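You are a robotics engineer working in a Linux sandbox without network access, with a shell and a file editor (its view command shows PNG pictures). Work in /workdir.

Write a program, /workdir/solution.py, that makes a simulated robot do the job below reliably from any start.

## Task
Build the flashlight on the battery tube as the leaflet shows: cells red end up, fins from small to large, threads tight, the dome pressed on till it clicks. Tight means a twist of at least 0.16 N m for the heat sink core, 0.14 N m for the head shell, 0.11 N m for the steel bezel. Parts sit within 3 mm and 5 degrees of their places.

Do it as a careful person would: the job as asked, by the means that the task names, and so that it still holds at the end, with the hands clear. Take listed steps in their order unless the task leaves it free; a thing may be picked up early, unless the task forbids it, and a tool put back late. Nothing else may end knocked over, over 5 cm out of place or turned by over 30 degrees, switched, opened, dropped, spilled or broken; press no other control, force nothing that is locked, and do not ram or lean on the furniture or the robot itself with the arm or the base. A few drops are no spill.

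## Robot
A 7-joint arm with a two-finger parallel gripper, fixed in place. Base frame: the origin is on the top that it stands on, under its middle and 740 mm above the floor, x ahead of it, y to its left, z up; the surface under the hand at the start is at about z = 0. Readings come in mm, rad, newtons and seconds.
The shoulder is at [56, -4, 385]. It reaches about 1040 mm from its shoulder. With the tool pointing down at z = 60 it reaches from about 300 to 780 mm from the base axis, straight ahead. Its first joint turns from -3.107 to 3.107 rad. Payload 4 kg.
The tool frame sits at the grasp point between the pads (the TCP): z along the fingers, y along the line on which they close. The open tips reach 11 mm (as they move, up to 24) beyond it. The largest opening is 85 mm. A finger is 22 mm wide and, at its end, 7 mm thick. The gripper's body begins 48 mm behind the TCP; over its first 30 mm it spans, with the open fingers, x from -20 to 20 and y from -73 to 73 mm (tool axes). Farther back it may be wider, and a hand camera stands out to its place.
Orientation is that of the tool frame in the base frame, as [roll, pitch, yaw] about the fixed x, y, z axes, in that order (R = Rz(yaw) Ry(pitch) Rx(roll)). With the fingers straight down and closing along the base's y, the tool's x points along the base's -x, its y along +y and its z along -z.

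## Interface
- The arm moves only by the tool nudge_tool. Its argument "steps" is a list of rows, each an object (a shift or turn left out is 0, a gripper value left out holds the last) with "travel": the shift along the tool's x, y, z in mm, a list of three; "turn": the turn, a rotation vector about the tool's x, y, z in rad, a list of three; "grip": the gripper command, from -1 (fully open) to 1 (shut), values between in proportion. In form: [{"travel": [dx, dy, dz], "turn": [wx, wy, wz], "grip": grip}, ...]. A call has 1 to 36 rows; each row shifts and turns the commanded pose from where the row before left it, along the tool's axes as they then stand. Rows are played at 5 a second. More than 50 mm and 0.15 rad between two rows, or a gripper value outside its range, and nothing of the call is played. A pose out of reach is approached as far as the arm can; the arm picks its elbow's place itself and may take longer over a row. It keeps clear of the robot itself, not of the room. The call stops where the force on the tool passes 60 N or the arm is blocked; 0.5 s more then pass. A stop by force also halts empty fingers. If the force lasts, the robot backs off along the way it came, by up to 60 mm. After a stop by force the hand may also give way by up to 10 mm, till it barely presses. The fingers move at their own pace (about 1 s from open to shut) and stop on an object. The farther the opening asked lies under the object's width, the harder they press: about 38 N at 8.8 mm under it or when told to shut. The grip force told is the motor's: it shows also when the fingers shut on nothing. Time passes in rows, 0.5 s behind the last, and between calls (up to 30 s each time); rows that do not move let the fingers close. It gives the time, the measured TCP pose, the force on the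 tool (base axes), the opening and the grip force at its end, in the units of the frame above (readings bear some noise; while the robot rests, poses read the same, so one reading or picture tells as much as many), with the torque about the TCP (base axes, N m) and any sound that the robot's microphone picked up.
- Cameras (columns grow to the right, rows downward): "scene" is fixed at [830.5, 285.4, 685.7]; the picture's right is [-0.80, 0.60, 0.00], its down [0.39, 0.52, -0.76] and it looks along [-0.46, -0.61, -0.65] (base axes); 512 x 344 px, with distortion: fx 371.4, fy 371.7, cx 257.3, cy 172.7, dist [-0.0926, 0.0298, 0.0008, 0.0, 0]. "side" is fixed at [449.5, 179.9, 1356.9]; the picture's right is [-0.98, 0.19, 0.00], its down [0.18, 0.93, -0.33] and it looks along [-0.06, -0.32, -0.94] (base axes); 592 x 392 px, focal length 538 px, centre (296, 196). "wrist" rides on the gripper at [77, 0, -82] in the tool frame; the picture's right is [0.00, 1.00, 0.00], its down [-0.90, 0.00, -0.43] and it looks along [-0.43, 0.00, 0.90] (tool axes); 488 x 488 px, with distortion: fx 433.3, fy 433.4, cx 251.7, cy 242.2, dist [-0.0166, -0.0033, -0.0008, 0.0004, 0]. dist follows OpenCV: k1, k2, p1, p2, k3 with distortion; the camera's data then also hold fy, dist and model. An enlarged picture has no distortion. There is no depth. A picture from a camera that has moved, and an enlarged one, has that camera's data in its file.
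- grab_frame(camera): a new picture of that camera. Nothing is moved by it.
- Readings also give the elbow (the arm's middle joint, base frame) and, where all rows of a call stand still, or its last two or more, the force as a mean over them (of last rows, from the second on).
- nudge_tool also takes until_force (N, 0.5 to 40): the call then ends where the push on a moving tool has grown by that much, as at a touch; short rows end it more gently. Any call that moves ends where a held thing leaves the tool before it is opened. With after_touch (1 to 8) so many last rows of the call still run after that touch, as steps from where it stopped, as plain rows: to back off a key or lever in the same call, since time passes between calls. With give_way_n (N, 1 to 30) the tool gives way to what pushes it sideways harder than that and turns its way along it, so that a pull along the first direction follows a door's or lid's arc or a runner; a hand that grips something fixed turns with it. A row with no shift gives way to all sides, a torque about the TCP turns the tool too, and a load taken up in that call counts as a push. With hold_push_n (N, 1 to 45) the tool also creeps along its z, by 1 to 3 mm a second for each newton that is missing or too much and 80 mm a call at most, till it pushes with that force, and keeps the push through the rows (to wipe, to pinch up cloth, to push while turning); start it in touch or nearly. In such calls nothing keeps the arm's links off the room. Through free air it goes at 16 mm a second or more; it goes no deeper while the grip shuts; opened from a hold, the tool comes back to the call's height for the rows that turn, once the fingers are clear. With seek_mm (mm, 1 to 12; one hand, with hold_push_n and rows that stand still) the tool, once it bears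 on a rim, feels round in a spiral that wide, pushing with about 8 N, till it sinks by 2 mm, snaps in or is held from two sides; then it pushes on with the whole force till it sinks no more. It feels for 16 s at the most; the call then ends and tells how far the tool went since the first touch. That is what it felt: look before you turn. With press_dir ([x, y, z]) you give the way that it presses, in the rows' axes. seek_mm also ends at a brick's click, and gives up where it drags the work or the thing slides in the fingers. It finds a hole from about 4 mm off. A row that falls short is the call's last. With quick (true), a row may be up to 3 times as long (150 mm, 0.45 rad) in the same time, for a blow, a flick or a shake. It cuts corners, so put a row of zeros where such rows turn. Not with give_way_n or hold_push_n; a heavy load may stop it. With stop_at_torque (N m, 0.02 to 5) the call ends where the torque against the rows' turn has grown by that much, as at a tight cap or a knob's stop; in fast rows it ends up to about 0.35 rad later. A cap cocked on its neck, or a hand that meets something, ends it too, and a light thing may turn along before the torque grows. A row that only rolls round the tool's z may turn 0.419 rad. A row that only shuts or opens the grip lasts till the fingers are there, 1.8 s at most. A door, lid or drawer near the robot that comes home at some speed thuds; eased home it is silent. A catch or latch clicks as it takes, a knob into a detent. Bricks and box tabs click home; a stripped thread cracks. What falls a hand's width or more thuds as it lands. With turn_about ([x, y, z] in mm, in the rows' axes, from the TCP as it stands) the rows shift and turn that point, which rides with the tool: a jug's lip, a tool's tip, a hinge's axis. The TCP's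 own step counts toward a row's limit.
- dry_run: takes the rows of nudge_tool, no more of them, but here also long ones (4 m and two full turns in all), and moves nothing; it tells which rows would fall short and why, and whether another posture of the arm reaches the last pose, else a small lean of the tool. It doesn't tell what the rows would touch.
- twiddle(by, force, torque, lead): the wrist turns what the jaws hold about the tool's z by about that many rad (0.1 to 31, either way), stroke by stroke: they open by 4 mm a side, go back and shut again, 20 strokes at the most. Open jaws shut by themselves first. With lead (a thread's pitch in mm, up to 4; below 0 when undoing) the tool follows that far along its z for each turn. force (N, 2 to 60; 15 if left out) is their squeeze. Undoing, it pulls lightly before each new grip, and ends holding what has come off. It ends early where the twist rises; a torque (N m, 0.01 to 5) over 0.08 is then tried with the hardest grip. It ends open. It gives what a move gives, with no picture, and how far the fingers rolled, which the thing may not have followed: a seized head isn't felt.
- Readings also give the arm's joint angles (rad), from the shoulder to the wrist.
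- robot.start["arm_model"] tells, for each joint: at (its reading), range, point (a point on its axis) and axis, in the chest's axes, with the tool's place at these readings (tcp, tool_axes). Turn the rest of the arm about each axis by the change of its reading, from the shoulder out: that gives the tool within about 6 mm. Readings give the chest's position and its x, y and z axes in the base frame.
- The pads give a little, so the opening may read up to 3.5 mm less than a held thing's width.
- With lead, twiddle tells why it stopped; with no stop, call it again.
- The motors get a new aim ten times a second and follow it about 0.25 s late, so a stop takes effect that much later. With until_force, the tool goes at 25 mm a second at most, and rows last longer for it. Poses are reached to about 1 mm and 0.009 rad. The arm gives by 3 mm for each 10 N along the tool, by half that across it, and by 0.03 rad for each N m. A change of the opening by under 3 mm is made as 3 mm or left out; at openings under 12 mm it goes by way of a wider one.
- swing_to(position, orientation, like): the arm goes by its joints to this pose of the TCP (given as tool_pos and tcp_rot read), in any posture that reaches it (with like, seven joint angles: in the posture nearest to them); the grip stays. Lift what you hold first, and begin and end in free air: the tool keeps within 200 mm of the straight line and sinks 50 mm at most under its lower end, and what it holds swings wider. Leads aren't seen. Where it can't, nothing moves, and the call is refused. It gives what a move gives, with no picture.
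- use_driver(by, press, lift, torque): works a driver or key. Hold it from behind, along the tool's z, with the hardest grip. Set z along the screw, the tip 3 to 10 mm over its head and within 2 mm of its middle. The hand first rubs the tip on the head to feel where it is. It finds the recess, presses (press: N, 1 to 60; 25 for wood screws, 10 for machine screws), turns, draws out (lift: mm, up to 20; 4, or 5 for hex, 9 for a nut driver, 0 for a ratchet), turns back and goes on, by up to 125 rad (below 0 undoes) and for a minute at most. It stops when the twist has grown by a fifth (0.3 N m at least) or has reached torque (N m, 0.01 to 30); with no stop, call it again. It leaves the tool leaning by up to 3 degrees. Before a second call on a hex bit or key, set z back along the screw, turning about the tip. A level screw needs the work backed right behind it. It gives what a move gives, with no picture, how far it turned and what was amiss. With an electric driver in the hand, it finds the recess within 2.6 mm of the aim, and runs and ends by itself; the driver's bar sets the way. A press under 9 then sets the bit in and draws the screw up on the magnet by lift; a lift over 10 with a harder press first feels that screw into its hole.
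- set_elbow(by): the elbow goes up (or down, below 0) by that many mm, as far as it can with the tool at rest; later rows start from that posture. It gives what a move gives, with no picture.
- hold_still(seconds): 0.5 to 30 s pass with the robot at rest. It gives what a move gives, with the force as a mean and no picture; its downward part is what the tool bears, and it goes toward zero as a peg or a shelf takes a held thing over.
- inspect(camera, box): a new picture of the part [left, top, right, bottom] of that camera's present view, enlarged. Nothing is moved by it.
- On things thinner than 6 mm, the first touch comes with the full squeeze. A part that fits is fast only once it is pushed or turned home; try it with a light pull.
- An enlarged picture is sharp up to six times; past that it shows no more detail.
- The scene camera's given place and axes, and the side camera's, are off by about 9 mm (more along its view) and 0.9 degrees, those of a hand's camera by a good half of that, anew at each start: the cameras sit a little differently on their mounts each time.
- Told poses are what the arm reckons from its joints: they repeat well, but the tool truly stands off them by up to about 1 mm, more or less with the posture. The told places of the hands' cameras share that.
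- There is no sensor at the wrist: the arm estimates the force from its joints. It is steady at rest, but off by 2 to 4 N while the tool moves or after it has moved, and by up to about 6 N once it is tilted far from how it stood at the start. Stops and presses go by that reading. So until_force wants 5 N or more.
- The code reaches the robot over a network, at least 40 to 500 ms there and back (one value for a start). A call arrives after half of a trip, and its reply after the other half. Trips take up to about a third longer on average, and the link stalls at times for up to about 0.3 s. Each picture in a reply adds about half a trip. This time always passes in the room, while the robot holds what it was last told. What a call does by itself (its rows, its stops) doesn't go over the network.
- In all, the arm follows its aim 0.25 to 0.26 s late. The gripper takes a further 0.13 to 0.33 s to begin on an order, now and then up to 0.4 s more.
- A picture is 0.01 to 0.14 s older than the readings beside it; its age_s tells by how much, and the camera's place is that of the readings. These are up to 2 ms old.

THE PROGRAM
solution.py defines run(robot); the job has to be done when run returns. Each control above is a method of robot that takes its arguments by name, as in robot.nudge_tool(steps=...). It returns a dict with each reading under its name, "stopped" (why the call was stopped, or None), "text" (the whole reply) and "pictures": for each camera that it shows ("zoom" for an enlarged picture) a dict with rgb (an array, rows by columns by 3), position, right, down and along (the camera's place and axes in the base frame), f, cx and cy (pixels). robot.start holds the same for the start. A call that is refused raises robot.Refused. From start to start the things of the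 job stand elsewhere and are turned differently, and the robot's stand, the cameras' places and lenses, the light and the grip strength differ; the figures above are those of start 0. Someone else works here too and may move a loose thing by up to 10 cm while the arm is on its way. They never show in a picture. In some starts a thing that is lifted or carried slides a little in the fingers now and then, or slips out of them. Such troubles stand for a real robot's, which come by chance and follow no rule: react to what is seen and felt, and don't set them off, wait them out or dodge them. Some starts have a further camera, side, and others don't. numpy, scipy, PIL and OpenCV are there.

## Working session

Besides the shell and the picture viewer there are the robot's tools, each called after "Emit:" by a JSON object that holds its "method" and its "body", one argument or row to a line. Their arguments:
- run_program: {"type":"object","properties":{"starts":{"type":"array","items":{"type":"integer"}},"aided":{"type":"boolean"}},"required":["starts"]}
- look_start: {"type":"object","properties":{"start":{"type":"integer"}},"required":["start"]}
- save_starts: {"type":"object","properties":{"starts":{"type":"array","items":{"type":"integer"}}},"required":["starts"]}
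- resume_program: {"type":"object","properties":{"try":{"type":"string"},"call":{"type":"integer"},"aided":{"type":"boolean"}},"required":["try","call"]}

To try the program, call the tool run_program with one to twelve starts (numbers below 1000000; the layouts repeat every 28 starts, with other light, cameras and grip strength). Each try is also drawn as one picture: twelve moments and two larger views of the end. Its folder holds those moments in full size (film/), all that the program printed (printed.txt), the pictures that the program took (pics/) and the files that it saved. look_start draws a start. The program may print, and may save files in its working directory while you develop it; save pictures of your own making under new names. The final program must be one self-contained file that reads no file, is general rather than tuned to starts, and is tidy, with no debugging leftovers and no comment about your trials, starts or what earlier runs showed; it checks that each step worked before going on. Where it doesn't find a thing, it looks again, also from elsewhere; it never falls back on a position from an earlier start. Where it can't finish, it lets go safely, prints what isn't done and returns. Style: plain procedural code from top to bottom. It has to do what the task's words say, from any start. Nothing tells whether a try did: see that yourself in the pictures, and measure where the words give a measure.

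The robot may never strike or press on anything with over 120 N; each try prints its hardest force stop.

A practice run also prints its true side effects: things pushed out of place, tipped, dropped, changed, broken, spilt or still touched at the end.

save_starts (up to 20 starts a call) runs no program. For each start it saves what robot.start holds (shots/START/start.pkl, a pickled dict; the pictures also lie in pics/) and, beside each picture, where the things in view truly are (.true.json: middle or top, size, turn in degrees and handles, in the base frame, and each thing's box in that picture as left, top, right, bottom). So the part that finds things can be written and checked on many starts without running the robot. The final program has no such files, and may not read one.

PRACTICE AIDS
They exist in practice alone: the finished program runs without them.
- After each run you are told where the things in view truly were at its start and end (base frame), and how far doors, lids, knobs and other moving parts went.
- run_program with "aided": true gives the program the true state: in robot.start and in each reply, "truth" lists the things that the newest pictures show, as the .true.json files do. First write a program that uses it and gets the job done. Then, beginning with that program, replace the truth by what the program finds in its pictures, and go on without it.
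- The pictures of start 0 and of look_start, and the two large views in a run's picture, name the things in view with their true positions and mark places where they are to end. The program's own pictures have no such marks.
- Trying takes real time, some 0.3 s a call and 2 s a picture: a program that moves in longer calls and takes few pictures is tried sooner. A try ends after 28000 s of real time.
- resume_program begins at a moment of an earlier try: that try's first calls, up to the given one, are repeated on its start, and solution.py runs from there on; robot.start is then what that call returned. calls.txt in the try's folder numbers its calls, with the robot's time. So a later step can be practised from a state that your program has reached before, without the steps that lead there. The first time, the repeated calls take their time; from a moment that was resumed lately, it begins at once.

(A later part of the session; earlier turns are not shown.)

```bash
cd /workdir && cat src/20_arm.py src/30_camera.py src/40_fit.py
```

```text
# ---------------------------------------------------------------- geometry

def unit(vector):
    return np.asarray(vector, float) / np.linalg.norm(vector)


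def turned(rotation_vector):
    return Rotation.from_rotvec(rotation_vector).as_matrix()


def about_y(angle):
    return turned([0, angle, 0])


def about_z(angle):
    return turned([0, 0, angle])


def angle_between(a, b):
    return float(np.arccos(np.clip(np.dot(a, b), -1, 1)))


def frame_of(axis):
    """The rotation that takes the vertical to this axis by the shortest way."""
    hinge = np.cross(UP, axis)
    if np.linalg.norm(hinge) < 1e-9:
        return np.eye(3) if axis[2] > 0 else DOWNWARD
    return turned(unit(hinge) * angle_between(UP, axis))


def tip_reach(opening):
    return float(np.interp(opening, *TIP_REACH))


def joints_for(pos, rot, margin=0.05):
    """Joint angles for a tool pose with the elbow straight up, or None if it is out of reach."""
    wrist = pos - HAND * rot[:, 2] - SHOULDER
    cosine = (wrist @ wrist - UPPER_ARM ** 2 - FOREARM ** 2) / (2 * UPPER_ARM * FOREARM)
    if cosine > 0.975:
        return None
    q1, q4 = np.arctan2(wrist[1], wrist[0]), np.arccos(max(cosine, -1))
    q2 = np.arctan2(np.hypot(*wrist[:2]), wrist[2]) - np.arctan2(FOREARM * np.sin(q4), UPPER_ARM + FOREARM * np.cos(q4))
    rest = (about_z(q1) @ about_y(q2 + q4)).T @ rot @ np.diag([-1, -1, 1])
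    side = 1 if rest[0, 2] >= 0 else -1
    q5 = -np.arctan2(side * rest[1, 2], side * rest[0, 2])
    q6 = side * np.arccos(np.clip(rest[2, 2], -1, 1))
    q7 = -np.arctan2(side * rest[2, 1], -side * rest[2, 0])
    joints = np.array([q1, q2, 0, q4, q5, q6, q7])
    return joints if np.all(joints > JOINT_LOW + margin) and np.all(joints < JOINT_HIGH - margin) else None


def pose_for(joints):
    upper = about_z(joints[0]) @ about_y(joints[1])
    fore = upper @ about_z(-joints[2]) @ about_y(joints[3])
    rot = fore @ about_z(-joints[4]) @ about_y(joints[5]) @ about_z(-joints[6]) @ np.diag([-1, -1, 1])
    return SHOULDER + UPPER_ARM * upper[:, 2] + FOREARM * fore[:, 2] + HAND * rot[:, 2], rot


# ---------------------------------------------------------------- moving the arm

def heed(job, reply):
    """Take over the readings of a reply."""
    job.pos = np.array(reply["tool_pos"])
    job.rot = Rotation.from_euler("xyz", reply["tcp_rot"]).as_matrix()
    job.joints = np.array(reply["joint angles"])
    job.opening = reply["gripper_width"]
    return reply


def lose_aim(job):
    """After a stop the commanded pose is known only roughly, from where the tool stands."""
    job.aim, job.aim_known = (job.pos, job.rot), False


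def grip_value(opening):
    return float(np.clip(1 - 2 * opening / WIDE_OPEN, -1, 1))


def between(start, end, step=45.0, turn=0.14):
    """Poses on the straight way from start (left out) to end."""
    spin = Rotation.from_matrix(start[1].T @ end[1]).as_rotvec()
    count = int(max(1, np.ceil(np.linalg.norm(end[0] - start[0]) / step), np.ceil(np.linalg.norm(spin) / turn)))
    return [(start[0] + (end[0] - start[0]) * share, start[1] @ turned(spin * share))
            for share in np.arange(1, count + 1) / count]


def follow(job, poses, opening=None, **options):
    """Run through the poses, one row each, till the end or a stop."""
    for first in range(0, len(poses), 36):
        rows = []
        for pos, rot in poses[first:first + 36]:
            rows.append({"travel": (job.aim[1].T @ (pos - job.aim[0])).round(4).tolist(),
                         "turn": Rotation.from_matrix(job.aim[1].T @ rot).as_rotvec().round(6).tolist()})
            job.aim = (pos, rot)
        if opening is not None:
            rows[0]["grip"] = grip_value(opening)
        reply = heed(job, job.robot.nudge_tool(steps=rows, **options))
        if reply["stopped"] or np.linalg.norm(job.pos - job.aim[0]) > 15:
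            lose_aim(job)
            break
    return reply


def shift(job, offset, step=45.0, **options):
    return follow(job, between(job.aim, (job.aim[0] + offset, job.aim[1]), step), **options)


def set_jaws(job, opening):
    return heed(job, job.robot.nudge_tool(steps=[{"grip": grip_value(opening)}]))


def swing(job, pos, rot):
    """Go to a pose by the joints; this also makes the commanded pose known again."""
    joints = joints_for(pos, rot, 0)
    job.refused = True
    if joints is None:
        return False
    try:
        reply = heed(job, job.robot.swing_to(position=pos.tolist(), like=joints.tolist(),
                                             orientation=Rotation.from_matrix(rot).as_euler("xyz").tolist()))
    except job.robot.Refused:
        return False
    job.aim, job.aim_known, job.refused = (pos, rot), True, False
    if reply["stopped"]:
        lose_aim(job)
    return job.aim_known


def joint_way(start, goal, count):
    return [pose_for(start + (goal - start) * share) for share in np.linspace(0, 1, count)]


def lifts_for(job, pos, rot):
    """How far to rise here and at the goal so that a swing between the two passes over everything."""
    ends = [{lift: joints_for(p + lift * UP, r, 0) for lift in range(0, 331, 30)} for p, r in (job.aim, (pos, rot))]
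    ends[0] = {lift: joints for lift, joints in ends[0].items() if joints is not None} or {0: job.joints}
    best = (-np.inf, 0, 0)
    for rise, fall in sorted(((a, b) for a in ends[0] for b in ends[1] if ends[1][b] is not None), key=sum):
        start, goal = ends[0][rise], ends[1][fall]
        room = headroom(job, joint_way(start, goal, int(np.abs(goal - start).max() / 0.06) + 2), best[0])
        best = max(best, (room, rise, fall))
        if room > 20:
            break
    return best[1:]


def travel(job, pos, rot, opening=None):
    """Go to a pose over everything that is in the way: up, across and down."""
    if joints_for(pos, rot, 0) is None:
        return False
    if opening is not None and abs(opening - job.opening) > 3:
        set_jaws(job, opening)
    rise, fall = lifts_for(job, pos, rot)
    if rise:
        shift(job, rise * UP)
    if not swing(job, pos + fall * UP, rot):
        if not job.refused:
            return False
        way = [job.aim]
        for pose in joint_way(job.joints, joints_for(pos + fall * UP, rot, 0), 12)[1:-1] + [(pos + fall * UP, rot)]:
            way += between(way[-1], pose)
        follow(job, way[1:])
    if fall and np.linalg.norm(job.pos - pos - fall * UP) < 15:
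        shift(job, -fall * UP)
    return np.linalg.norm(job.pos - pos) < 15


# ---------------------------------------------------------------- pictures

def as_view(picture):
    """A picture as a pinhole view: eye, axes (right, down, along) and lens matrix."""
    lens = np.array([[picture["f"], 0, picture["cx"]], [0, picture.get("fy", picture["f"]), picture["cy"]], [0, 0, 1]])
    rgb = np.ascontiguousarray(picture["rgb"])
    if picture.get("dist") is not None:
        rgb = cv2.undistort(rgb, lens, np.array(picture["dist"], float))
    left, _, right = np.linalg.svd(np.stack([picture["right"], picture["down"], picture["along"]], 1))
    told = (np.array(picture["position"], float), left @ right)
    return SimpleNamespace(rgb=rgb, lens=lens, told=told, eye=told[0], axes=told[1], tool=None, maps={})


def remount(told, error):
    """A camera's true place and axes, from the told ones and the error of its mount."""
    return told[0] + told[1] @ error[:3], told[1] @ turned(error[3:6])


def project(view, points):
    local = (points - view.eye) @ view.axes @ view.lens.T
    return local[..., :2] / np.maximum(local[..., 2:], 1)


def ray_to_level(view, pixel, z):
    ray = view.axes @ np.linalg.solve(view.lens, [pixel[0], pixel[1], 1])
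    return view.eye + ray * (z - view.eye[2]) / ray[2]


def sheet(centre, yaw, half_size, grain):
    """A level raster round a centre; its matrix takes (column, row, 1) to base x, y."""
    count = (2 * np.array(half_size) / grain).astype(int) + 1
    steps = about_z(yaw)[:2, :2] * grain
    return SimpleNamespace(size=tuple(count.tolist()), grain=grain,
                           matrix=np.column_stack([steps, centre[:2] - steps @ (count - 1) / 2]))


def on_sheet(raster, points):
    return (points[..., :2] - raster.matrix[:, 2]) @ raster.matrix[:, :2] / raster.grain ** 2


def off_sheet(raster, cells):
    return np.asarray(cells, float) @ raster.matrix[:, :2].T + raster.matrix[:, 2]


def flatten(view, image, raster, z):
    """An image of this view, laid out on the raster at height z."""
    plane = np.vstack([raster.matrix, [0, 0, z]]) - np.outer(view.eye, [0, 0, 1])
    return cv2.warpPerspective(image, view.lens @ view.axes.T @ plane, raster.size,
                               flags=cv2.INTER_LINEAR | cv2.WARP_INVERSE_MAP)


def eye_offset(job):
    """The camera's told place lies off the told TCP by a steady shift in the base frame."""
    return np.median(job.eye_offsets, 0)


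def look(job, point=None, span=None):
    """A wrist picture, enlarged to show span mm round the point if one is given."""
    size = job.camera.rgb.shape[0]
    middle, half = np.full(2, size / 2), size / 2 - 1
    if point is not None:
        eye, axes = remount((job.pos + job.rot @ CAMERA_PLACE, job.rot @ CAMERA_AXES), job.mount_error)
        local = job.camera.lens @ axes.T @ (point - eye)
        half = np.clip(span / 2 * job.camera.lens[0, 0] / local[2], size / 12, half)
        middle = np.clip(local[:2] / local[2], half, size - half)
    left, top, side = int(middle[0] - half), int(middle[1] - half), int(2 * half)
    view = as_view(job.robot.inspect(camera="wrist", box=[left, top, left + side, top + side])["pictures"]["zoom"])
    rot = view.told[1] @ CAMERA_AXES.T
    job.eye_offsets.append(view.told[0] - rot @ CAMERA_PLACE - job.pos)
    view.eye, view.axes = remount(view.told, job.mount_error)
    view.eye = view.eye - eye_offset(job)
    view.tool = (view.told[0] - eye_offset(job) - rot @ CAMERA_PLACE, rot)
    view.opening, view.balance = job.opening, job.balance
    return view


def camera_pose(job, point, distance, rot):
    """The tool pose with this rotation whose camera looks at the point from that far."""
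    return point - rot @ (CAMERA_PLACE + distance * CAMERA_AXES[:, 2]), rot


def clear_of_base(job, pos, rot):
    return all(np.linalg.norm((p - SHOULDER)[:2]) > 185 for p in (pos, pos + rot @ CAMERA_PLACE))


def viewpoints(job, point, distance, slants=(0, 0.17, 0.32, 0.47, 0.62, 0.8)):
    """Poses that look at the point, the steepest and nearest first."""
    straight_down = DOWNWARD @ about_y(-np.arcsin(CAMERA_AXES[0, 2]))
    for slant in slants:
        choices = []
        for bearing in np.arange(0, 6.28, np.pi / 6) if slant else [0]:
            for spin in np.arange(0, 6.28, np.pi / 6):
                pose = camera_pose(job, point, distance, about_z(bearing) @ about_y(slant) @ about_z(spin) @ straight_down)
                joints = joints_for(*pose, 0.12)
                if joints is not None and clear_of_base(job, *pose) and headroom(job, [pose]) > 20:
                    choices.append((np.abs(joints - job.joints).sum() + 0.5 * abs(joints[6]), pose))
        yield from (pose for _, pose in sorted(choices, key=lambda choice: choice[0])[:2])


def look_from_above(job, point, distance, span=None, **options):
    for pose in viewpoints(job, point, distance, **options):
        if travel(job, *pose, WIDE_OPEN):
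            return look(job, point if span else None, span)
    return None


# ---------------------------------------------------------------- measuring a part in pictures

def make_shape(outline):
    """Sample points of a solid of revolution: on its edges, on its painted faces, and its section."""
    corners = np.array([corner[:2] for corner in outline], float)
    shape = SimpleNamespace(radius=corners[:, 0].max(), height=corners[:, 1].max(), corners=corners, flanks=[], paints=[])
    shape.section = np.zeros((int(shape.height * 5) + 8, int(shape.radius * 5) + 5), np.uint8)
    cv2.fillPoly(shape.section, [(corners * 5 + [0, 3]).round().astype(np.int32)], 1)
    shape.section = cv2.erode(shape.section, np.ones((3, 3)))
    sides = np.roll(corners, -1, 0) - corners
    normals = sides[:, ::-1] * [1, -1] / np.linalg.norm(sides, axis=1, keepdims=True)
    edges, faces = [], [np.zeros((0, 3))]
    for index, (r, h, paint) in enumerate(outline):
        if r > 0:
            edges += [(*point, *normals[index - 1], *normals[index], "~" not in paint) for point in ring(r, h, int(24 + 2 * r))]
        length = np.linalg.norm(sides[index])
        rungs = corners[index] + np.outer((np.arange(int(length / 2) + 1) + 0.5) / (int(length / 2) + 1), sides[index])
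        if normals[index, 0] > 0.3 and length > 1.9:
            shape.flanks += [(*rung, *normals[index]) for rung in rungs]
        for rung in rungs[len(rungs) // 4 % 2::2] if paint.strip("~") else []:
            faces.append(ring(*rung, int(6 + rung[0] * min(length, 4) / 4)))
            shape.paints += [paint.strip("~")] * len(faces[-1])
    shape.edges, shape.faces = np.array(edges), np.vstack(faces)
    shape.flanks, shape.paints = np.array(shape.flanks), np.array(shape.paints, str)
    return shape


def ring(r, h, count):
    angles = np.arange(count) * 2 * np.pi / count + h
    return np.stack([r * np.cos(angles), r * np.sin(angles), np.full(count, float(h))], 1)


SHAPES = {name: make_shape(outline) for name, outline in OUTLINES.items()}


def hull_points(shape, pose):
    local = np.vstack([ring(r, h, 12) for r, h in shape.corners])
    return pose[0] + local @ frame_of(pose[1]).T


def hidden_by(shape, pose, points, eye):
    """Which points this solid hides from the eye."""
    frame = frame_of(pose[1])
    local, eye = ((points - pose[0]) @ frame).astype(np.float32), (eye - pose[0]) @ frame
    rays = (eye - local) / np.linalg.norm(eye - local, axis=1, keepdims=True)
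    near = np.maximum(np.linalg.norm(local - [0, 0, shape.height / 2], axis=1) - np.hypot(shape.radius, shape.height / 2), 0)
    steps = near[:, None] + np.arange(0.7, np.hypot(2 * shape.radius, shape.height), 0.8)
    x, y, z = (local[:, i, None] + steps * rays[:, i, None] for i in range(3))
    return cv2.remap(shape.section, (np.hypot(x, y) * 5).astype(np.float32), (z * 5 + 3).astype(np.float32), cv2.INTER_NEAREST).any(1)


def finger_mask(view):
    if "fingers" not in view.maps:
        mask = view.maps["fingers"] = np.zeros(view.rgb.shape[:2], np.uint8)
        half, tip = view.opening / 2, tip_reach(view.opening)
        for side in (1, -1):
            corners = np.array([(x * a, side * (half + y), tip + z) for a in (1, -1) for x, y, z in
                                ((13, -1.5, 2), (13, 9, 2), (13, 16, -9), (16, -1.5, -45), (20, 36, -55))])
            pixels = project(view, view.tool[0] + corners @ view.tool[1].T)
            cv2.fillConvexPoly(mask, cv2.convexHull(pixels.round().astype(np.int32)), 1)
    return view.maps["fingers"]


def in_sight(view, points, solids):
    """Which points lie in the picture, hidden neither by the fingers nor by the solids."""
    pixels = project(view, points)
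    seen = ((pixels > 3) & (pixels < view.rgb.shape[0] - 4)).all(1)
    if view.tool:
        column, row = np.clip(pixels, 0, view.rgb.shape[0] - 1).astype(int).T
        seen &= (finger_mask(view)[row, column] == 0) | (np.abs((points - view.tool[0]) @ view.tool[1][:, 1]) < view.opening / 2 - 1)
    for shape, pose in solids:
        if seen.any():
            seen[seen] = ~hidden_by(shape, pose, points[seen], view.eye)
    return seen


def contour(view, shape, pose, solids):
    """The visible edge and silhouette points of a part, with their tangents."""
    frame = frame_of(pose[1])
    eye = (view.eye - pose[0]) @ frame
    corners, normals, sharp = shape.edges[:, :3], shape.edges[:, 3:7], shape.edges[:, 7] > 0
    outward = corners * [1, 1, 0] / np.hypot(*corners.T[:2])[:, None]
    facing = normals[:, ::2] * ((eye - corners) * outward).sum(1)[:, None] + normals[:, 1::2] * (eye - corners)[:, 2:]
    shows = (facing.max(1) > 0) & (sharp | (facing.min(1) < 0))
    points, tangents = [corners[shows]], [np.cross(UP, outward[shows])]
    r, h, normal_r, normal_h = shape.flanks.T
    cosine = (normal_r * r - normal_h * (eye[2] - h)) / (normal_r * np.hypot(*eye[:2]) + 1e-9)
    for side in (1, -1):
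        angle = np.arctan2(eye[1], eye[0]) + side * np.arccos(np.clip(cosine, -1, 1))
        points.append(np.stack([r * np.cos(angle), r * np.sin(angle), h], 1)[np.abs(cosine) < 1])
        tangents.append(np.stack([-normal_h * np.cos(angle), -normal_h * np.sin(angle), normal_r], 1)[np.abs(cosine) < 1])
    points, tangents = pose[0] + np.vstack(points) @ frame.T, np.vstack(tangents) @ frame.T
    seen = in_sight(view, points, [(shape, pose), *solids])
    return points[seen], tangents[seen]


def colours(view):
    """Per pixel the three colour values that PAINTS speaks of."""
    if "colours" not in view.maps:
        red, green, blue = np.moveaxis(np.log(cv2.GaussianBlur(view.rgb.astype(np.float32), (0, 0), 0.7) + 6), -1, 0)
        view.maps["colours"] = np.dstack([red - green - view.balance[0], blue - green - view.balance[1], (red + green + blue) / 3])
        values = view.maps["colours"]
        chroma = values[::4, ::4].reshape(-1, 3)
        bench = [chroma[((chroma > PAINTS[name][0]) & (chroma < PAINTS[name][1]))[:, :2].all(1), 2] + darker
                 for name, darker in (("wood", 0), ("mat", 0.28))]
        bench = np.concatenate(bench)
        values[..., 2] -= np.percentile(bench, 65) if len(bench) > 700 else np.log(175)
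    return view.maps["colours"]


def paint_map(view, paint, blur=0):
    """How well each pixel matches a paint, from 0 to 1."""
    if (paint, blur) not in view.maps:
        if blur:
            view.maps[paint, blur] = cv2.GaussianBlur(paint_map(view, paint), (0, 0), blur)
        else:
            low, high = np.float32(PAINTS[paint])
            inside = np.minimum(colours(view) - low, high - colours(view)) / np.float32([0.08, 0.08, 0.25])
            view.maps[paint, blur] = np.clip(inside.min(-1) + 0.5, 0, 1)
    return view.maps[paint, blur]


def edge_field(rgb):
    """Thin edges as vectors at twice the angle of their normal, at most 1 long."""
    smooth = cv2.GaussianBlur(np.sqrt(rgb.astype(np.float32) + 4), (0, 0), 1.0)
    gx, gy = cv2.Sobel(smooth, -1, 1, 0), cv2.Sobel(smooth, -1, 0, 1)
    field = np.dstack([(gx * gx - gy * gy).sum(-1), 2 * (gx * gy).sum(-1)])
    power = np.hypot(field[..., 0], field[..., 1]) + 1e-9
    angle = np.arctan2(field[..., 1], field[..., 0]) / 2
    y, x = np.indices(power.shape, np.float32)
    ridge = np.ones(power.shape, bool)
    for side in (1, -1):
        ridge &= power >= cv2.remap(power, x + side * np.cos(angle), y + side * np.sin(angle), cv2.INTER_LINEAR)
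    strength = np.sqrt(power)
    noise = max(np.percentile(strength, 35), 0.12)
    return field * (ridge * np.clip((strength / noise - 2) / 4, 0, 1) / power)[..., None].astype(np.float32)


def edge_map(view, blur):
    if ("edge", blur) not in view.maps:
        view.maps["edge", blur] = (cv2.GaussianBlur(edge_map(view, 0), (0, 0), blur) * np.float32(2.4 * blur)
                                   if blur else edge_field(view.rgb))
    return view.maps["edge", blur]


def pixels_per_mm(view, point):
    return view.lens[0, 0] / max((point - view.eye) @ view.axes[:, 2], 1)


def pixel_motion(view, points, pivot, moves):
    """The pixels of points and how each of the six moves (a shift and a turn about the pivot) displaces them."""
    pixels = project(view, points)
    shifted = points[None] + 0.01 * (moves[:, None, :3] + np.cross(moves[:, None, 3:], points - pivot))
    return pixels.astype(np.float32), ((project(view, shifted) - pixels) * 100).astype(np.float32)


def probes_for(view, shape, pose, solids, pivot, moves, blur_mm):
    """The edge and paint probes of one view, and what its edges tell about the six moves."""
    scale = pixels_per_mm(view, pivot)
    blur = 0.8 * 2 ** (max(0, round(2 * np.log2(blur_mm * scale / 0.8))) / 2)
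    points, tangents = contour(view, shape, pose, solids)
    if len(points) < 12:
        return [], np.zeros((6, 6))
    pixels, motion = pixel_motion(view, points, pivot, moves)
    along = project(view, points + 0.01 * tangents) - project(view, points)
    normal = np.arctan2(along[:, 1], along[:, 0]) + np.pi / 2
    probes = [(edge_map(view, blur), pixels, motion, np.float32([np.cos(2 * normal), np.sin(2 * normal)]).T)]
    across = (motion * np.stack([np.cos(normal), np.sin(normal)], 1)).sum(-1) / blur
    faces = pose[0] + shape.faces @ frame_of(pose[1]).T
    seen = in_sight(view, faces, [(shape, pose), *solids])
    for paint in sorted(set(shape.paints[seen])):
        probes.append((paint_map(view, paint, blur if blur_mm > 0.5 else 0),
                       *pixel_motion(view, faces[seen & (shape.paints == paint)], pivot, moves), None))
    return probes, across @ across.T / len(points)


def rate(probes, trials):
    """For each trial move the mean match of the edges and of the paint."""
    sums, counts = np.zeros((2, len(trials))), np.zeros((2, 1))
    for image, pixels, motion, normals in probes:
        spots = pixels + (trials.astype(np.float32) @ motion.reshape(6, -1)).reshape(len(trials), -1, 2)
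        values = cv2.remap(image, spots, None, cv2.INTER_LINEAR)
        if normals is not None:
            x, y = values[..., 0], values[..., 1]
            values = np.tanh(1.5 * np.maximum(2 * (x * normals[:, 0] + y * normals[:, 1]) - np.sqrt(x * x + y * y), 0))
        sums[int(normals is None)] += values.sum(1)
        counts[int(normals is None)] += len(pixels)
    return np.where(counts > 0, sums / np.maximum(counts, 1), sums[0] / max(counts[0, 0], 1))


def fit_pose(shape, pose, views, spread, frame=np.eye(3), solids=(), finest=0.2):
    """Fit a part to the pictures from a pose that is good to about spread (three shifts and turns in frame).

    Gives the pose and how well its edges and its paint match, each from 0 to 1.
    """
    random = np.random.default_rng(0)
    spread, drift = np.array(spread, float), np.zeros(6)
    blur_mm = max(0.6 * max(np.median(spread[:3]), np.median(spread[3:]) * shape.radius / 2), 2 * finest)
    first = True
    while True:
        pivot = pose[0] + pose[1] * shape.height * 0.7
        moves = np.kron(np.eye(2), frame.T) * spread[:, None]
        moves[:, 3:] -= np.outer(moves[:, 3:] @ pose[1], pose[1])
        looks = [probes_for(view, shape, pose, solids, pivot, moves, blur_mm) for view in views]
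        probes = [probe for found, _ in looks for probe in found]
        if not probes:
            return SimpleNamespace(pose=pose, edges=0.0, paint=0.0)
        whiten = np.linalg.cholesky(np.linalg.inv(sum(known for _, known in looks) / len(looks) * 2 + np.eye(6)))
        best = np.zeros(6)
        for count, size in ((120, 2.0), (40, 1.0), (30, 0.6), (30, 0.3)) if first else ((30, 1.0), (30, 0.6), (30, 0.35), (30, 0.2)):
            noise = random.standard_normal((count, 6)) @ whiten.T * size
            trials = best + np.vstack([noise, -noise])
            edges, paint = rate(probes, trials)
            merit = edges + 0.5 * paint - 0.004 * ((drift + trials) ** 2).sum(1)
            best = trials[np.argsort(-merit)[:3 if count > 50 else 10]].mean(0)
        drift, first = drift + best, False
        step = best @ moves
        pose = (pivot + step[:3] + turned(step[3:]) @ (pose[0] - pivot), turned(step[3:]) @ pose[1])
        if blur_mm <= finest:
            edges, paint = rate(probes, best[None])[:, 0]
            return SimpleNamespace(pose=pose, edges=edges, paint=paint)
        blur_mm = max(blur_mm / 1.7, finest)
```

```bash
cd /workdir && cat src/45_room.py src/50_bench.py src/52_find.py
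```

```text
# ---------------------------------------------------------------- keeping clear of things

def box_points(x, y, z, pitch):
    """Points on the faces of a box and of its mirror image across the plane y = 0."""
    ticks = [np.linspace(low, high, int((high - low) / pitch) + 2) for low, high in (x, y, z)]
    points = np.stack(np.meshgrid(*ticks), -1).reshape(-1, 3)
    points = points[(np.isclose(points, points.min(0)) | np.isclose(points, points.max(0))).any(1)]
    return np.vstack([points, points * [1, -1, 1]])


def finger_points(opening, pitch=4):
    half, tip = opening / 2, tip_reach(opening)
    return np.vstack([box_points((-11, 11), (half, half + 7), (tip - 10, tip), pitch),
                      box_points((-11, 11), (half, half + 14), (tip - 42, tip - 10), 2 * pitch)])


def hand_points(opening):
    half, tip = opening / 2, tip_reach(opening)
    return np.vstack([box_points((-16, 16), (half, half + 32), (tip - 62, tip - 42), 14),
                      box_points((-20, 20), (0, 73), (-100, -48), 16),
                      box_points((65, 102), (0, 15), (-105, -64), 16),
                      box_points((35, 80), (0, 48), (-170, -105), 25),
                      box_points((-55, 45), (0, 45), (-355, -85), 30)])


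def height_over(job, heights, points):
    """How far each point is above a height map of the bench."""
    cells = np.clip(on_sheet(job.ground, points).round().astype(int), 0, np.array(job.ground.size) - 1)
    return points[..., 2] - heights[cells[..., 1], cells[..., 0]]


def headroom(job, poses, floor=-np.inf):
    """The least room under the hand and what it holds in these poses; gives up once it is under floor."""
    points = np.vstack([finger_points(job.opening, 12), hand_points(job.opening)])
    if job.held:
        points = np.vstack([points, hull_points(job.held.shape, job.held.in_hand)])
    least = np.inf
    for pos, rot in poses:
        least = min(least, height_over(job, job.skyline, pos + points @ rot.T).min())
        if least < floor:
            break
    return least


def map_bench(job, views):
    """Height maps of the bench: floor has the mats and the plate, clutter whatever else stands out, bulk its large areas."""
    def votes(images, z):
        hits = sum(flatten(view, image * (1 - finger_mask(view)), job.ground, z) for view, image in zip(views, images))
        return hits, sum(flatten(view, np.float32(1 - finger_mask(view)), job.ground, z) for view in views)

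    mats = [paint_map(view, "mat") for view in views]
    hits, seen = votes(mats, MAT_TOP)
    mask = cv2.morphologyEx(np.uint8(hits > 0.5 * seen + 0.1), cv2.MORPH_OPEN, np.ones((3, 3)))
    job.floor = np.zeros(mask.shape, np.float32)
    for rim in cv2.findContours(mask, cv2.RETR_EXTERNAL, cv2.CHAIN_APPROX_SIMPLE)[0]:
        if cv2.contourArea(rim) * job.ground.grain ** 2 > 15000:
            cv2.fillConvexPoly(job.floor, cv2.boxPoints(cv2.minAreaRect(rim)).round().astype(np.int32), MAT_TOP)
    raise_to(job, job.floor, job.tube + SCREWS * [1.19, 1.21, 1] @ about_z(job.plate_yaw).T)
    raise_to(job, job.floor, job.tube + ring(39, 24, 24))
    raise_to(job, job.floor, PEDESTAL)

    hits, seen = votes([np.maximum(mat, paint_map(view, "wood")) ** 3 for view, mat in zip(views, mats)], 4)
    covered = cv2.morphologyEx(np.uint8(hits <= 0.5 * seen), cv2.MORPH_CLOSE, np.ones((3, 3)))
    job.bulk = cv2.morphologyEx(covered, cv2.MORPH_OPEN, np.ones((60, 60))) * 999.0
    job.clutter = cv2.morphologyEx(covered, cv2.MORPH_OPEN, np.ones((4, 4))) * np.float32(22)
    back = job.ground.size[1] // 2 - 30
    leaning = np.cumsum(job.bulk[back::-1] > 0, 0) * LEAFLET_SLOPE * job.ground.grain
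    job.clutter[back::-1] = np.where(leaning > 0, np.minimum(leaning, 320), job.clutter[back::-1])
    raise_to(job, job.clutter, job.tube + ring(70, 0, 16), erase=True)


def raise_to(job, heights, points, margin=0, erase=False):
    """Raise a height map to the top of these points all over their outline; or clear it there."""
    outline = cv2.convexHull(on_sheet(job.ground, points).round().astype(np.int32))
    mask = cv2.fillConvexPoly(np.zeros(heights.shape, np.uint8), outline, 1)
    if margin:
        cv2.polylines(mask, [outline], True, 1, int(2 * margin / job.ground.grain))
    heights[mask > 0] = 0 if erase else np.maximum(heights[mask > 0], points[:, 2].max())


def widened(job, heights, margin):
    size = 2 * int(margin / job.ground.grain) + 1
    return cv2.dilate(heights, cv2.getStructuringElement(cv2.MORPH_ELLIPSE, (size, size)))


def known_heights(job, without=None):
    """The floor with the robot's own column and all the known parts but one."""
    heights = job.floor.copy()
    raise_to(job, heights, SHOULDER + ring(60, 60, 16))
    for item in job.loose + job.built:
        if item is not without and item is not job.held:
            raise_to(job, heights, hull_points(item.shape, item.pose))
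    return heights


def update_skyline(job):
    job.skyline = widened(job, np.maximum(known_heights(job), np.maximum(job.clutter, 75 * (job.clutter > 0))), 12)


# ---------------------------------------------------------------- the bench and the tube

def find_mats(views):
    """Middle and heading of the work place: along the two blue mats, with its +y toward the robot."""
    raster = sheet(np.zeros(2), 0, (1100, 1100), 5)
    blue = np.zeros(raster.size[::-1], np.uint8)
    for view in views:
        r, g, b = np.moveaxis(view.rgb.astype(float) + 1, -1, 0)
        blue |= flatten(view, ((b > 1.3 * r) & (g > 1.2 * r) & (b > 60) & (b < 1.5 * g)).astype(np.uint8), raster, MAT_TOP)
    blue = cv2.morphologyEx(blue, cv2.MORPH_CLOSE, np.ones((5, 5)))
    boxes = [cv2.minAreaRect(rim) for rim in cv2.findContours(blue, cv2.RETR_EXTERNAL, cv2.CHAIN_APPROX_SIMPLE)[0]]
    boxes = [box for box in boxes if 100 < min(box[1]) * raster.grain < 330]
    middles = [off_sheet(raster, box[0]) for box in sorted(boxes, key=lambda box: -min(box[1]))]
    for a, b in ((a, b) for i, a in enumerate(middles) for b in middles[:i]):
        if 300 < np.linalg.norm(a - b) < 560:
            along = b - a if a[0] * b[1] > a[1] * b[0] else a - b
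            return np.append((a + b) / 2, 0), np.arctan2(along[1], along[0])
    return None


def find_work_place(job):
    """Find the mats with the fixed cameras, or else with a sweep of the wrist camera."""
    views = [as_view(job.robot.start["pictures"]["scene"])]
    place = find_mats(views)
    if place is None:
        heading = np.arctan2(job.pos[1], job.pos[0])
        spots = [about_z(heading + swing_by) @ [reach, 0, 0] for swing_by in (-0.8, -0.4, 0, 0.4, 0.8) for reach in (400, 650)]
        place = find_mats(list(filter(None, (look_from_above(job, spot, 560) for spot in spots))))
    if place is None:
        raise RuntimeError("the work place was not found")
    job.middle, job.heading = place
    job.ground = sheet(job.middle, job.heading, (720, 420), 2)
    forward = np.linspace(-420, 420, job.ground.size[1])[:, None]
    job.skyline = np.clip((-80 - forward) * LEAFLET_SLOPE, 100, 300) * np.ones(job.ground.size[0])


def bench_point(job, along, forward, z=0.0):
    return job.middle + about_z(job.heading) @ [along, forward, z]


def find_screws(view, centre, yaws, reach):
    """The base plate near centre: its middle, its yaw and the pixels of the screws that show."""
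    raster = sheet(centre, 0, (reach + 70, reach + 70), 0.4)
    grey = flatten(view, view.rgb.astype(np.float32).mean(-1), raster, SCREWS[0, 2])
    radii = np.hypot(*np.mgrid[-14:15, -14:15]) * raster.grain
    head = np.interp(radii, [0, 1.6, 2.2, 3.7, 4.2, 4.8], [0.1, 0.1, 1, 1, 0.55, 0.7]).astype(np.float32)
    match = np.pad(cv2.matchTemplate(grey, head, cv2.TM_CCOEFF_NORMED), 14)
    loose = np.maximum(cv2.dilate(match, np.ones((9, 9))), 0.3)
    span, best = int(reach / raster.grain), (0, None, None)
    for yaw in yaws:
        cells = on_sheet(raster, centre + SCREWS @ about_z(yaw).T).round().astype(int)
        total = sum(loose[y - span:y + span + 1, x - span:x + span + 1] for x, y in cells)
        _, score, _, place = cv2.minMaxLoc(cv2.GaussianBlur(total, (0, 0), 1.5))
        best = max(best, (score, yaw, cells + place - span), key=lambda entry: entry[0])
    _, yaw, cells = best
    pixels = {}
    for index, (x, y) in enumerate(cells):
        _, score, _, place = cv2.minMaxLoc(match[y - 6:y + 7, x - 6:x + 7])
        x, y = x - 6 + place[0], y - 6 + place[1]
        if score > 0.6:
            fine = [(c - a) / (2 * (2 * b - a - c) + 1e-6) for a, b, c in (match[y, x - 1:x + 2], match[y - 1:y + 2, x])]
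            pixels[index] = project(view, np.append(off_sheet(raster, np.add((x, y), np.clip(fine, -1, 1))), SCREWS[0, 2]))
    return np.append(off_sheet(raster, cells.mean(0)), 0), yaw, pixels


def find_plate(job):
    for along, forward in ((0, 58), (0, 20), (-70, 70), (70, 70), (0, 130), (0, -40)):
        spot = bench_point(job, along, forward)
        view = look_from_above(job, spot, 430, 290)
        if view:
            centre, yaw, pixels = find_screws(view, spot, job.heading + np.arange(-1.57, 1.57, 0.03), 80)
            if len(pixels) == 4 or len(pixels) == 3 and forward != 58:
                return centre, yaw, view, pixels
    raise RuntimeError("the battery tube was not found")


def calibrate(job):
    """Find the tube and the error of the camera's mount together, from the plate's screws.

    The hand rolls at two heights over the tube and looks once from either side. The arm stands a little
    off its readings in each posture, so each has an offset of its own, counted from the lowest one.
    """
    centre, yaw, view, pixels = find_plate(job)
    sightings, offsets = [(4, view, pixels)], np.zeros(12)
    outward = about_z(np.arctan2(centre[1], centre[0] - SHOULDER[0]) + np.pi)
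    stations = ([(1, (0, 0, 280), spin) for spin in (2.2, 0.75, -0.75, -2.2)]
                + [(0, (0, 0, 128), spin) for spin in (-2.2, -0.75, 0.75, 2.2)]
                + [(2, (0, 120, 260), 1.2), (3, (0, -120, 260), 0.6)])

    def misses(x):
        screws = SCREWS @ about_z(x[8]).T + [x[6], x[7], 0]
        errors = [x[:6] / [30, 30, 30, 0.1, 0.1, 0.1], x[9:] * 0.6]
        for posture, view, pixels in sightings:
            view.eye, view.axes = remount(view.told, x)
            view.eye = view.eye + np.r_[0, 0, 0, x[9:]].reshape(-1, 3)[posture] - shared
            errors += [project(view, screws[index]) - pixel for index, pixel in pixels.items()]
        return np.concatenate(errors)

    for twist in (0, 0.4, -0.4):
        for posture, place, spin in stations:
            if travel(job, centre + outward @ place, outward @ about_z(spin + twist) @ DOWNWARD):
                view = look(job, centre + 10 * UP, 165)
                pixels = find_screws(view, centre, yaw + np.arange(-0.045, 0.05, 0.015), 16)[2]
                if len(pixels) >= 2:
                    sightings.append((posture, view, pixels))
        shared = eye_offset(job)
        fit = least_squares(misses, np.r_[job.mount_error, centre[:2], yaw, offsets], x_scale="jac", loss="soft_l1")
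        fit = least_squares(misses, fit.x, x_scale="jac", loss="cauchy", f_scale=0.6)
        job.mount_error, centre, yaw, offsets = fit.x[:6], np.append(fit.x[6:8], 0), fit.x[8], fit.x[9:]
        trace("calibrate", fit.x, len(sightings), len(fit.fun), np.median(np.abs(fit.fun[18:])), np.abs(fit.fun[18:]).max())
        if len(sightings) >= 8 and np.median(np.abs(fit.fun[18:])) < 0.8:
            job.tube, job.plate_yaw = centre, yaw
            return
    raise RuntimeError("the camera could not be calibrated on the base plate")


def find_pockets(job):
    """The middles of the three cell pockets, from the gold pads at the bottom of the tube."""
    floor = job.tube + POCKET_FLOOR * UP
    for distance in (300, 360, 420):
        view = look_from_above(job, floor, distance, 70)
        if view:
            pads = np.concatenate([ring(r, 0, 120) for r in (9, 11.5, 14)])
            column, row = np.clip(project(view, floor + pads).round().astype(int), 0, len(view.rgb) - 1).T
            wave = np.mean(paint_map(view, "yellow")[row, column] * np.exp(3j * np.arctan2(pads[:, 1], pads[:, 0])))
            trace("pockets", abs(wave), np.angle(wave) / 3, job.plate_yaw)
            if abs(wave) > 0.1:
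                return [floor + about_z((np.angle(wave) + 2 * np.pi * k) / 3) @ [POCKET_RADIUS, 0, 0] for k in range(3)]
    raise RuntimeError("the cell pockets were not seen")


def colour_cast(views):
    """How the camera tints the wood of the bench."""
    red, green, blue = np.log(np.concatenate([view.rgb[:300:4, ::4].reshape(-1, 3) for view in views]) + 6.0).T
    chroma = np.stack([red - green, blue - green], 1)[green > 4.6]
    return np.median(chroma[chroma[:, 0] - chroma[:, 1] > 0.17], 0) - np.mean(PAINTS["wood"], 0)[:2]


def survey(job):
    """Overlapping pictures of the whole work place from above."""
    spots = [(along, 170) for along in range(-360, 361, 180)] + [(along, -70) for along in range(360, -361, -180)]
    views = list(filter(None, (look_from_above(job, bench_point(job, *spot), 470) for spot in spots)))
    job.balance[:] = colour_cast(views)
    return views


# ---------------------------------------------------------------- finding the parts

def overhead(view, size=520):
    """The picture as if the camera had looked straight down, at 0.8 pixels to the mm on the bench."""
    if "overhead" not in view.maps:
        axes, focal = np.diag([1.0, -1.0, -1.0]), 0.8 * view.eye[2]
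        middle = 0.8 * (ray_to_level(view, np.array(view.rgb.shape[:2]) * [0.5, 0.45], 0) - view.eye) @ axes
        lens = np.array([[focal, 0, size / 2 - middle[0]], [0, focal, size / 2 - middle[1]], [0, 0, 1]])
        warp = view.lens @ view.axes.T @ axes @ np.linalg.inv(lens)
        flags = cv2.INTER_LINEAR | cv2.WARP_INVERSE_MAP
        view.maps["overhead"] = SimpleNamespace(
            rgb=cv2.warpPerspective(view.rgb, warp, (size, size), flags=flags, borderMode=cv2.BORDER_REFLECT),
            valid=cv2.warpPerspective(1 - finger_mask(view), warp, (size, size), flags=flags).astype(np.float32),
            eye=view.eye, axes=axes, lens=lens, balance=view.balance, maps={})
    return view.maps["overhead"]


def lowest_point(shape, pose):
    return pose[0][2] + (shape.corners[:, 1] * pose[1][2] - shape.corners[:, 0] * np.hypot(*pose[1][:2])).min()


def middle_of(shape, pose):
    return pose[0] + pose[1] * shape.height / 2


def resting(shape, axis, level):
    """The pose of a part that has this axis, its middle over the origin and its lowest point at this level."""
    origin = -axis * shape.height / 2
    return origin + UP * (level - lowest_point(shape, (origin, axis))), axis


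def settled(item, pose):
    """A nearly upright pose made to stand exactly on the bench, a mat or the part's stand."""
    for level in (0, MAT_TOP, STANDS.get(item.name, 0)):
        if angle_between(pose[1], UP) < 0.06 and abs(pose[0][2] - level) < 2.5:
            return middle_of(item.shape, pose) * [1, 1, 0] + level * UP, UP
    return pose


def likely_places(shape, pose, view, count):
    """The best matches in one picture for a part that rests as in this pose: (merit, pose)."""
    flat, half = overhead(view), 46
    probe = SimpleNamespace(rgb=np.zeros((2 * half + 1,) * 2), eye=view.eye * UP, axes=flat.axes, lens=flat.lens.copy(), tool=None)
    probe.lens[:2, 2] = half
    points, tangents = contour(probe, shape, pose, ())
    faces = pose[0] + shape.faces @ frame_of(pose[1]).T
    level, band = np.percentile(points[:, 2], 60, method="nearest"), 5 if abs(pose[1][2]) > 0.7 else 30
    near = np.abs(points[:, 2] - level) < band
    seen = in_sight(probe, faces, [(shape, pose)]) & (np.abs(faces[:, 2] - level) < 2 * band)

    def matched(image, places, weights):
        kernel = np.zeros(probe.rgb.shape, np.float32)
        np.add.at(kernel, tuple(project(probe, places).round().astype(int).T[::-1]), weights)
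        return cv2.filter2D(image * flat.valid, -1, kernel, borderType=cv2.BORDER_CONSTANT)

    normal = 2 * np.arctan2(tangents[near, 0], tangents[near, 1])
    field = edge_map(flat, 1.1 if band == 5 else 2.2)
    merit = (matched(field[..., 0], points[near], np.cos(normal)) + matched(field[..., 1], points[near], np.sin(normal))) / near.sum()
    paints = sorted(set(shape.paints[seen]))
    for paint in paints:
        chosen = seen & (shape.paints == paint)
        merit += matched(paint_map(flat, paint, 1.0), faces[chosen], 0.6 / chosen.sum() / len(paints))
    rows, columns = np.nonzero((merit == cv2.dilate(merit, np.ones((15, 15)))) & (merit > 0.25))
    best = np.argsort(-merit[rows, columns])[:count]
    return [(merit[rows[i], columns[i]], (pose[0] + ray_to_level(flat, (columns[i], rows[i]), level) * [1, 1, 0], pose[1]))
            for i in best]


def views_of(views, point, count=4):
    """The pictures that show a point best."""
    showing = [view for view in views if in_sight(view, point + ring(10, 0, 4), ()).all()]
    return sorted(showing, key=lambda view: np.linalg.norm(view.eye - point))[:count]


def bare_around(view, shape, pose):
    """How much of a narrow band round the part shows the bare bench or a mat."""
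    outline = cv2.convexHull(project(view, hull_points(shape, pose)).astype(np.float32))[:, 0]
    spokes = outline - outline.mean(0)
    band = outline + spokes / np.linalg.norm(spokes, axis=1, keepdims=True) * 4 * pixels_per_mm(view, pose[0])
    return cv2.remap(np.maximum(paint_map(view, "wood"), paint_map(view, "mat")), np.float32([band]), None, cv2.INTER_LINEAR).mean()


def candidates(job, name, shape, axes, views, count, region):
    """Fitted guesses for one kind of part, with their merits, away from the things that are known."""
    guesses = [guess for axis in axes for view in views
               for guess in likely_places(shape, resting(shape, axis, STANDS.get(name, 3)), view, 2 * count)]
    tried, found = [], []
    for _, pose in sorted(guesses, key=lambda guess: -guess[0]):
        middle = middle_of(shape, pose)
        if (not region(middle) or height_over(job, job.bulk, middle) < 0 or crowded(shape, pose, job.loose + job.built[:1])
                or any(np.linalg.norm(middle - other) < 12 and axis @ pose[1] > 0.7 for other, axis in tried)
                or sum(kind == name and np.linalg.norm(middle - other) < 20 for kind, other in job.mistaken) > 1):
            continue
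        showing = views_of(views, middle)
        if not showing:
            continue
        tried.append((middle, pose[1]))
        rise, lean = (5, 0.15) if len(showing) > 1 else (1.5, 0.03)
        fit = fit_pose(shape, pose, showing, [3, 3, rise, lean, lean, 0.15], finest=0.9)
        in_holder = name == "cell" and pose[1][2] > 0.7
        bare = 0.6 if in_holder else np.mean([bare_around(view, shape, fit.pose) for view in showing])
        if -6 < lowest_point(shape, fit.pose) < 26:
            found.append(SimpleNamespace(name=name, shape=shape, pose=fit.pose, views=showing, failed_yaws=[], scores=(fit.edges, fit.paint, bare),
                                         merit=fit.edges * min(0.15 + fit.paint, 0.8) * min(0.2 + bare, 0.9)))
        if len(tried) >= count:
            break
    return found


def take_stock(job, views, names, region=lambda point: True, fallen=False):
    """Find these parts in the pictures and add them to the job's list; the most telling kinds come first."""
    for group in SEARCH_ORDER:
        found = []
        for name in (name for name in group if name in names):
            may_lie = name in ("cell", "core") or fallen and SHAPES[name].height > 20
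            lying = [about_z(heading) @ unit([1, 0, -0.17 * (name == "core")]) for heading in np.arange(16) * np.pi / 8]
            shapes = [SHAPES[name]] * (name != "lens" or fallen) + [SHAPES["lens on stand"]] * (name == "lens")
            for shape in shapes:
                for axes in [[UP], lying] if may_lie else [[UP]]:
                    found += candidates(job, name, shape, axes, views, names.count(name) + 4, region)
        names = list(names)
        for item in sorted(found, key=lambda item: -item.merit):
            if item.name in names and item.merit > 0.11 and not crowded(item.shape, item.pose, job.loose):
                names.remove(item.name)
                item.pose = settled(item, item.pose)
                job.loose.append(item)
                raise_to(job, job.clutter, hull_points(item.shape, item.pose), 8, erase=True)
    return names


def crowded(shape, pose, others):
    """Whether a part in this pose would run into one of the others."""
    spine = pose[0] + np.outer([0.2, 0.5, 0.8], pose[1] * shape.height)
    for other in others:
        line = other.pose[0] + np.outer([0.2, 0.5, 0.8], other.pose[1] * other.shape.height)
        if np.linalg.norm((spine[:, None] - line)[..., :2], axis=-1).min() < 0.55 * (shape.radius + other.shape.radius):
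            return True
    return False
```

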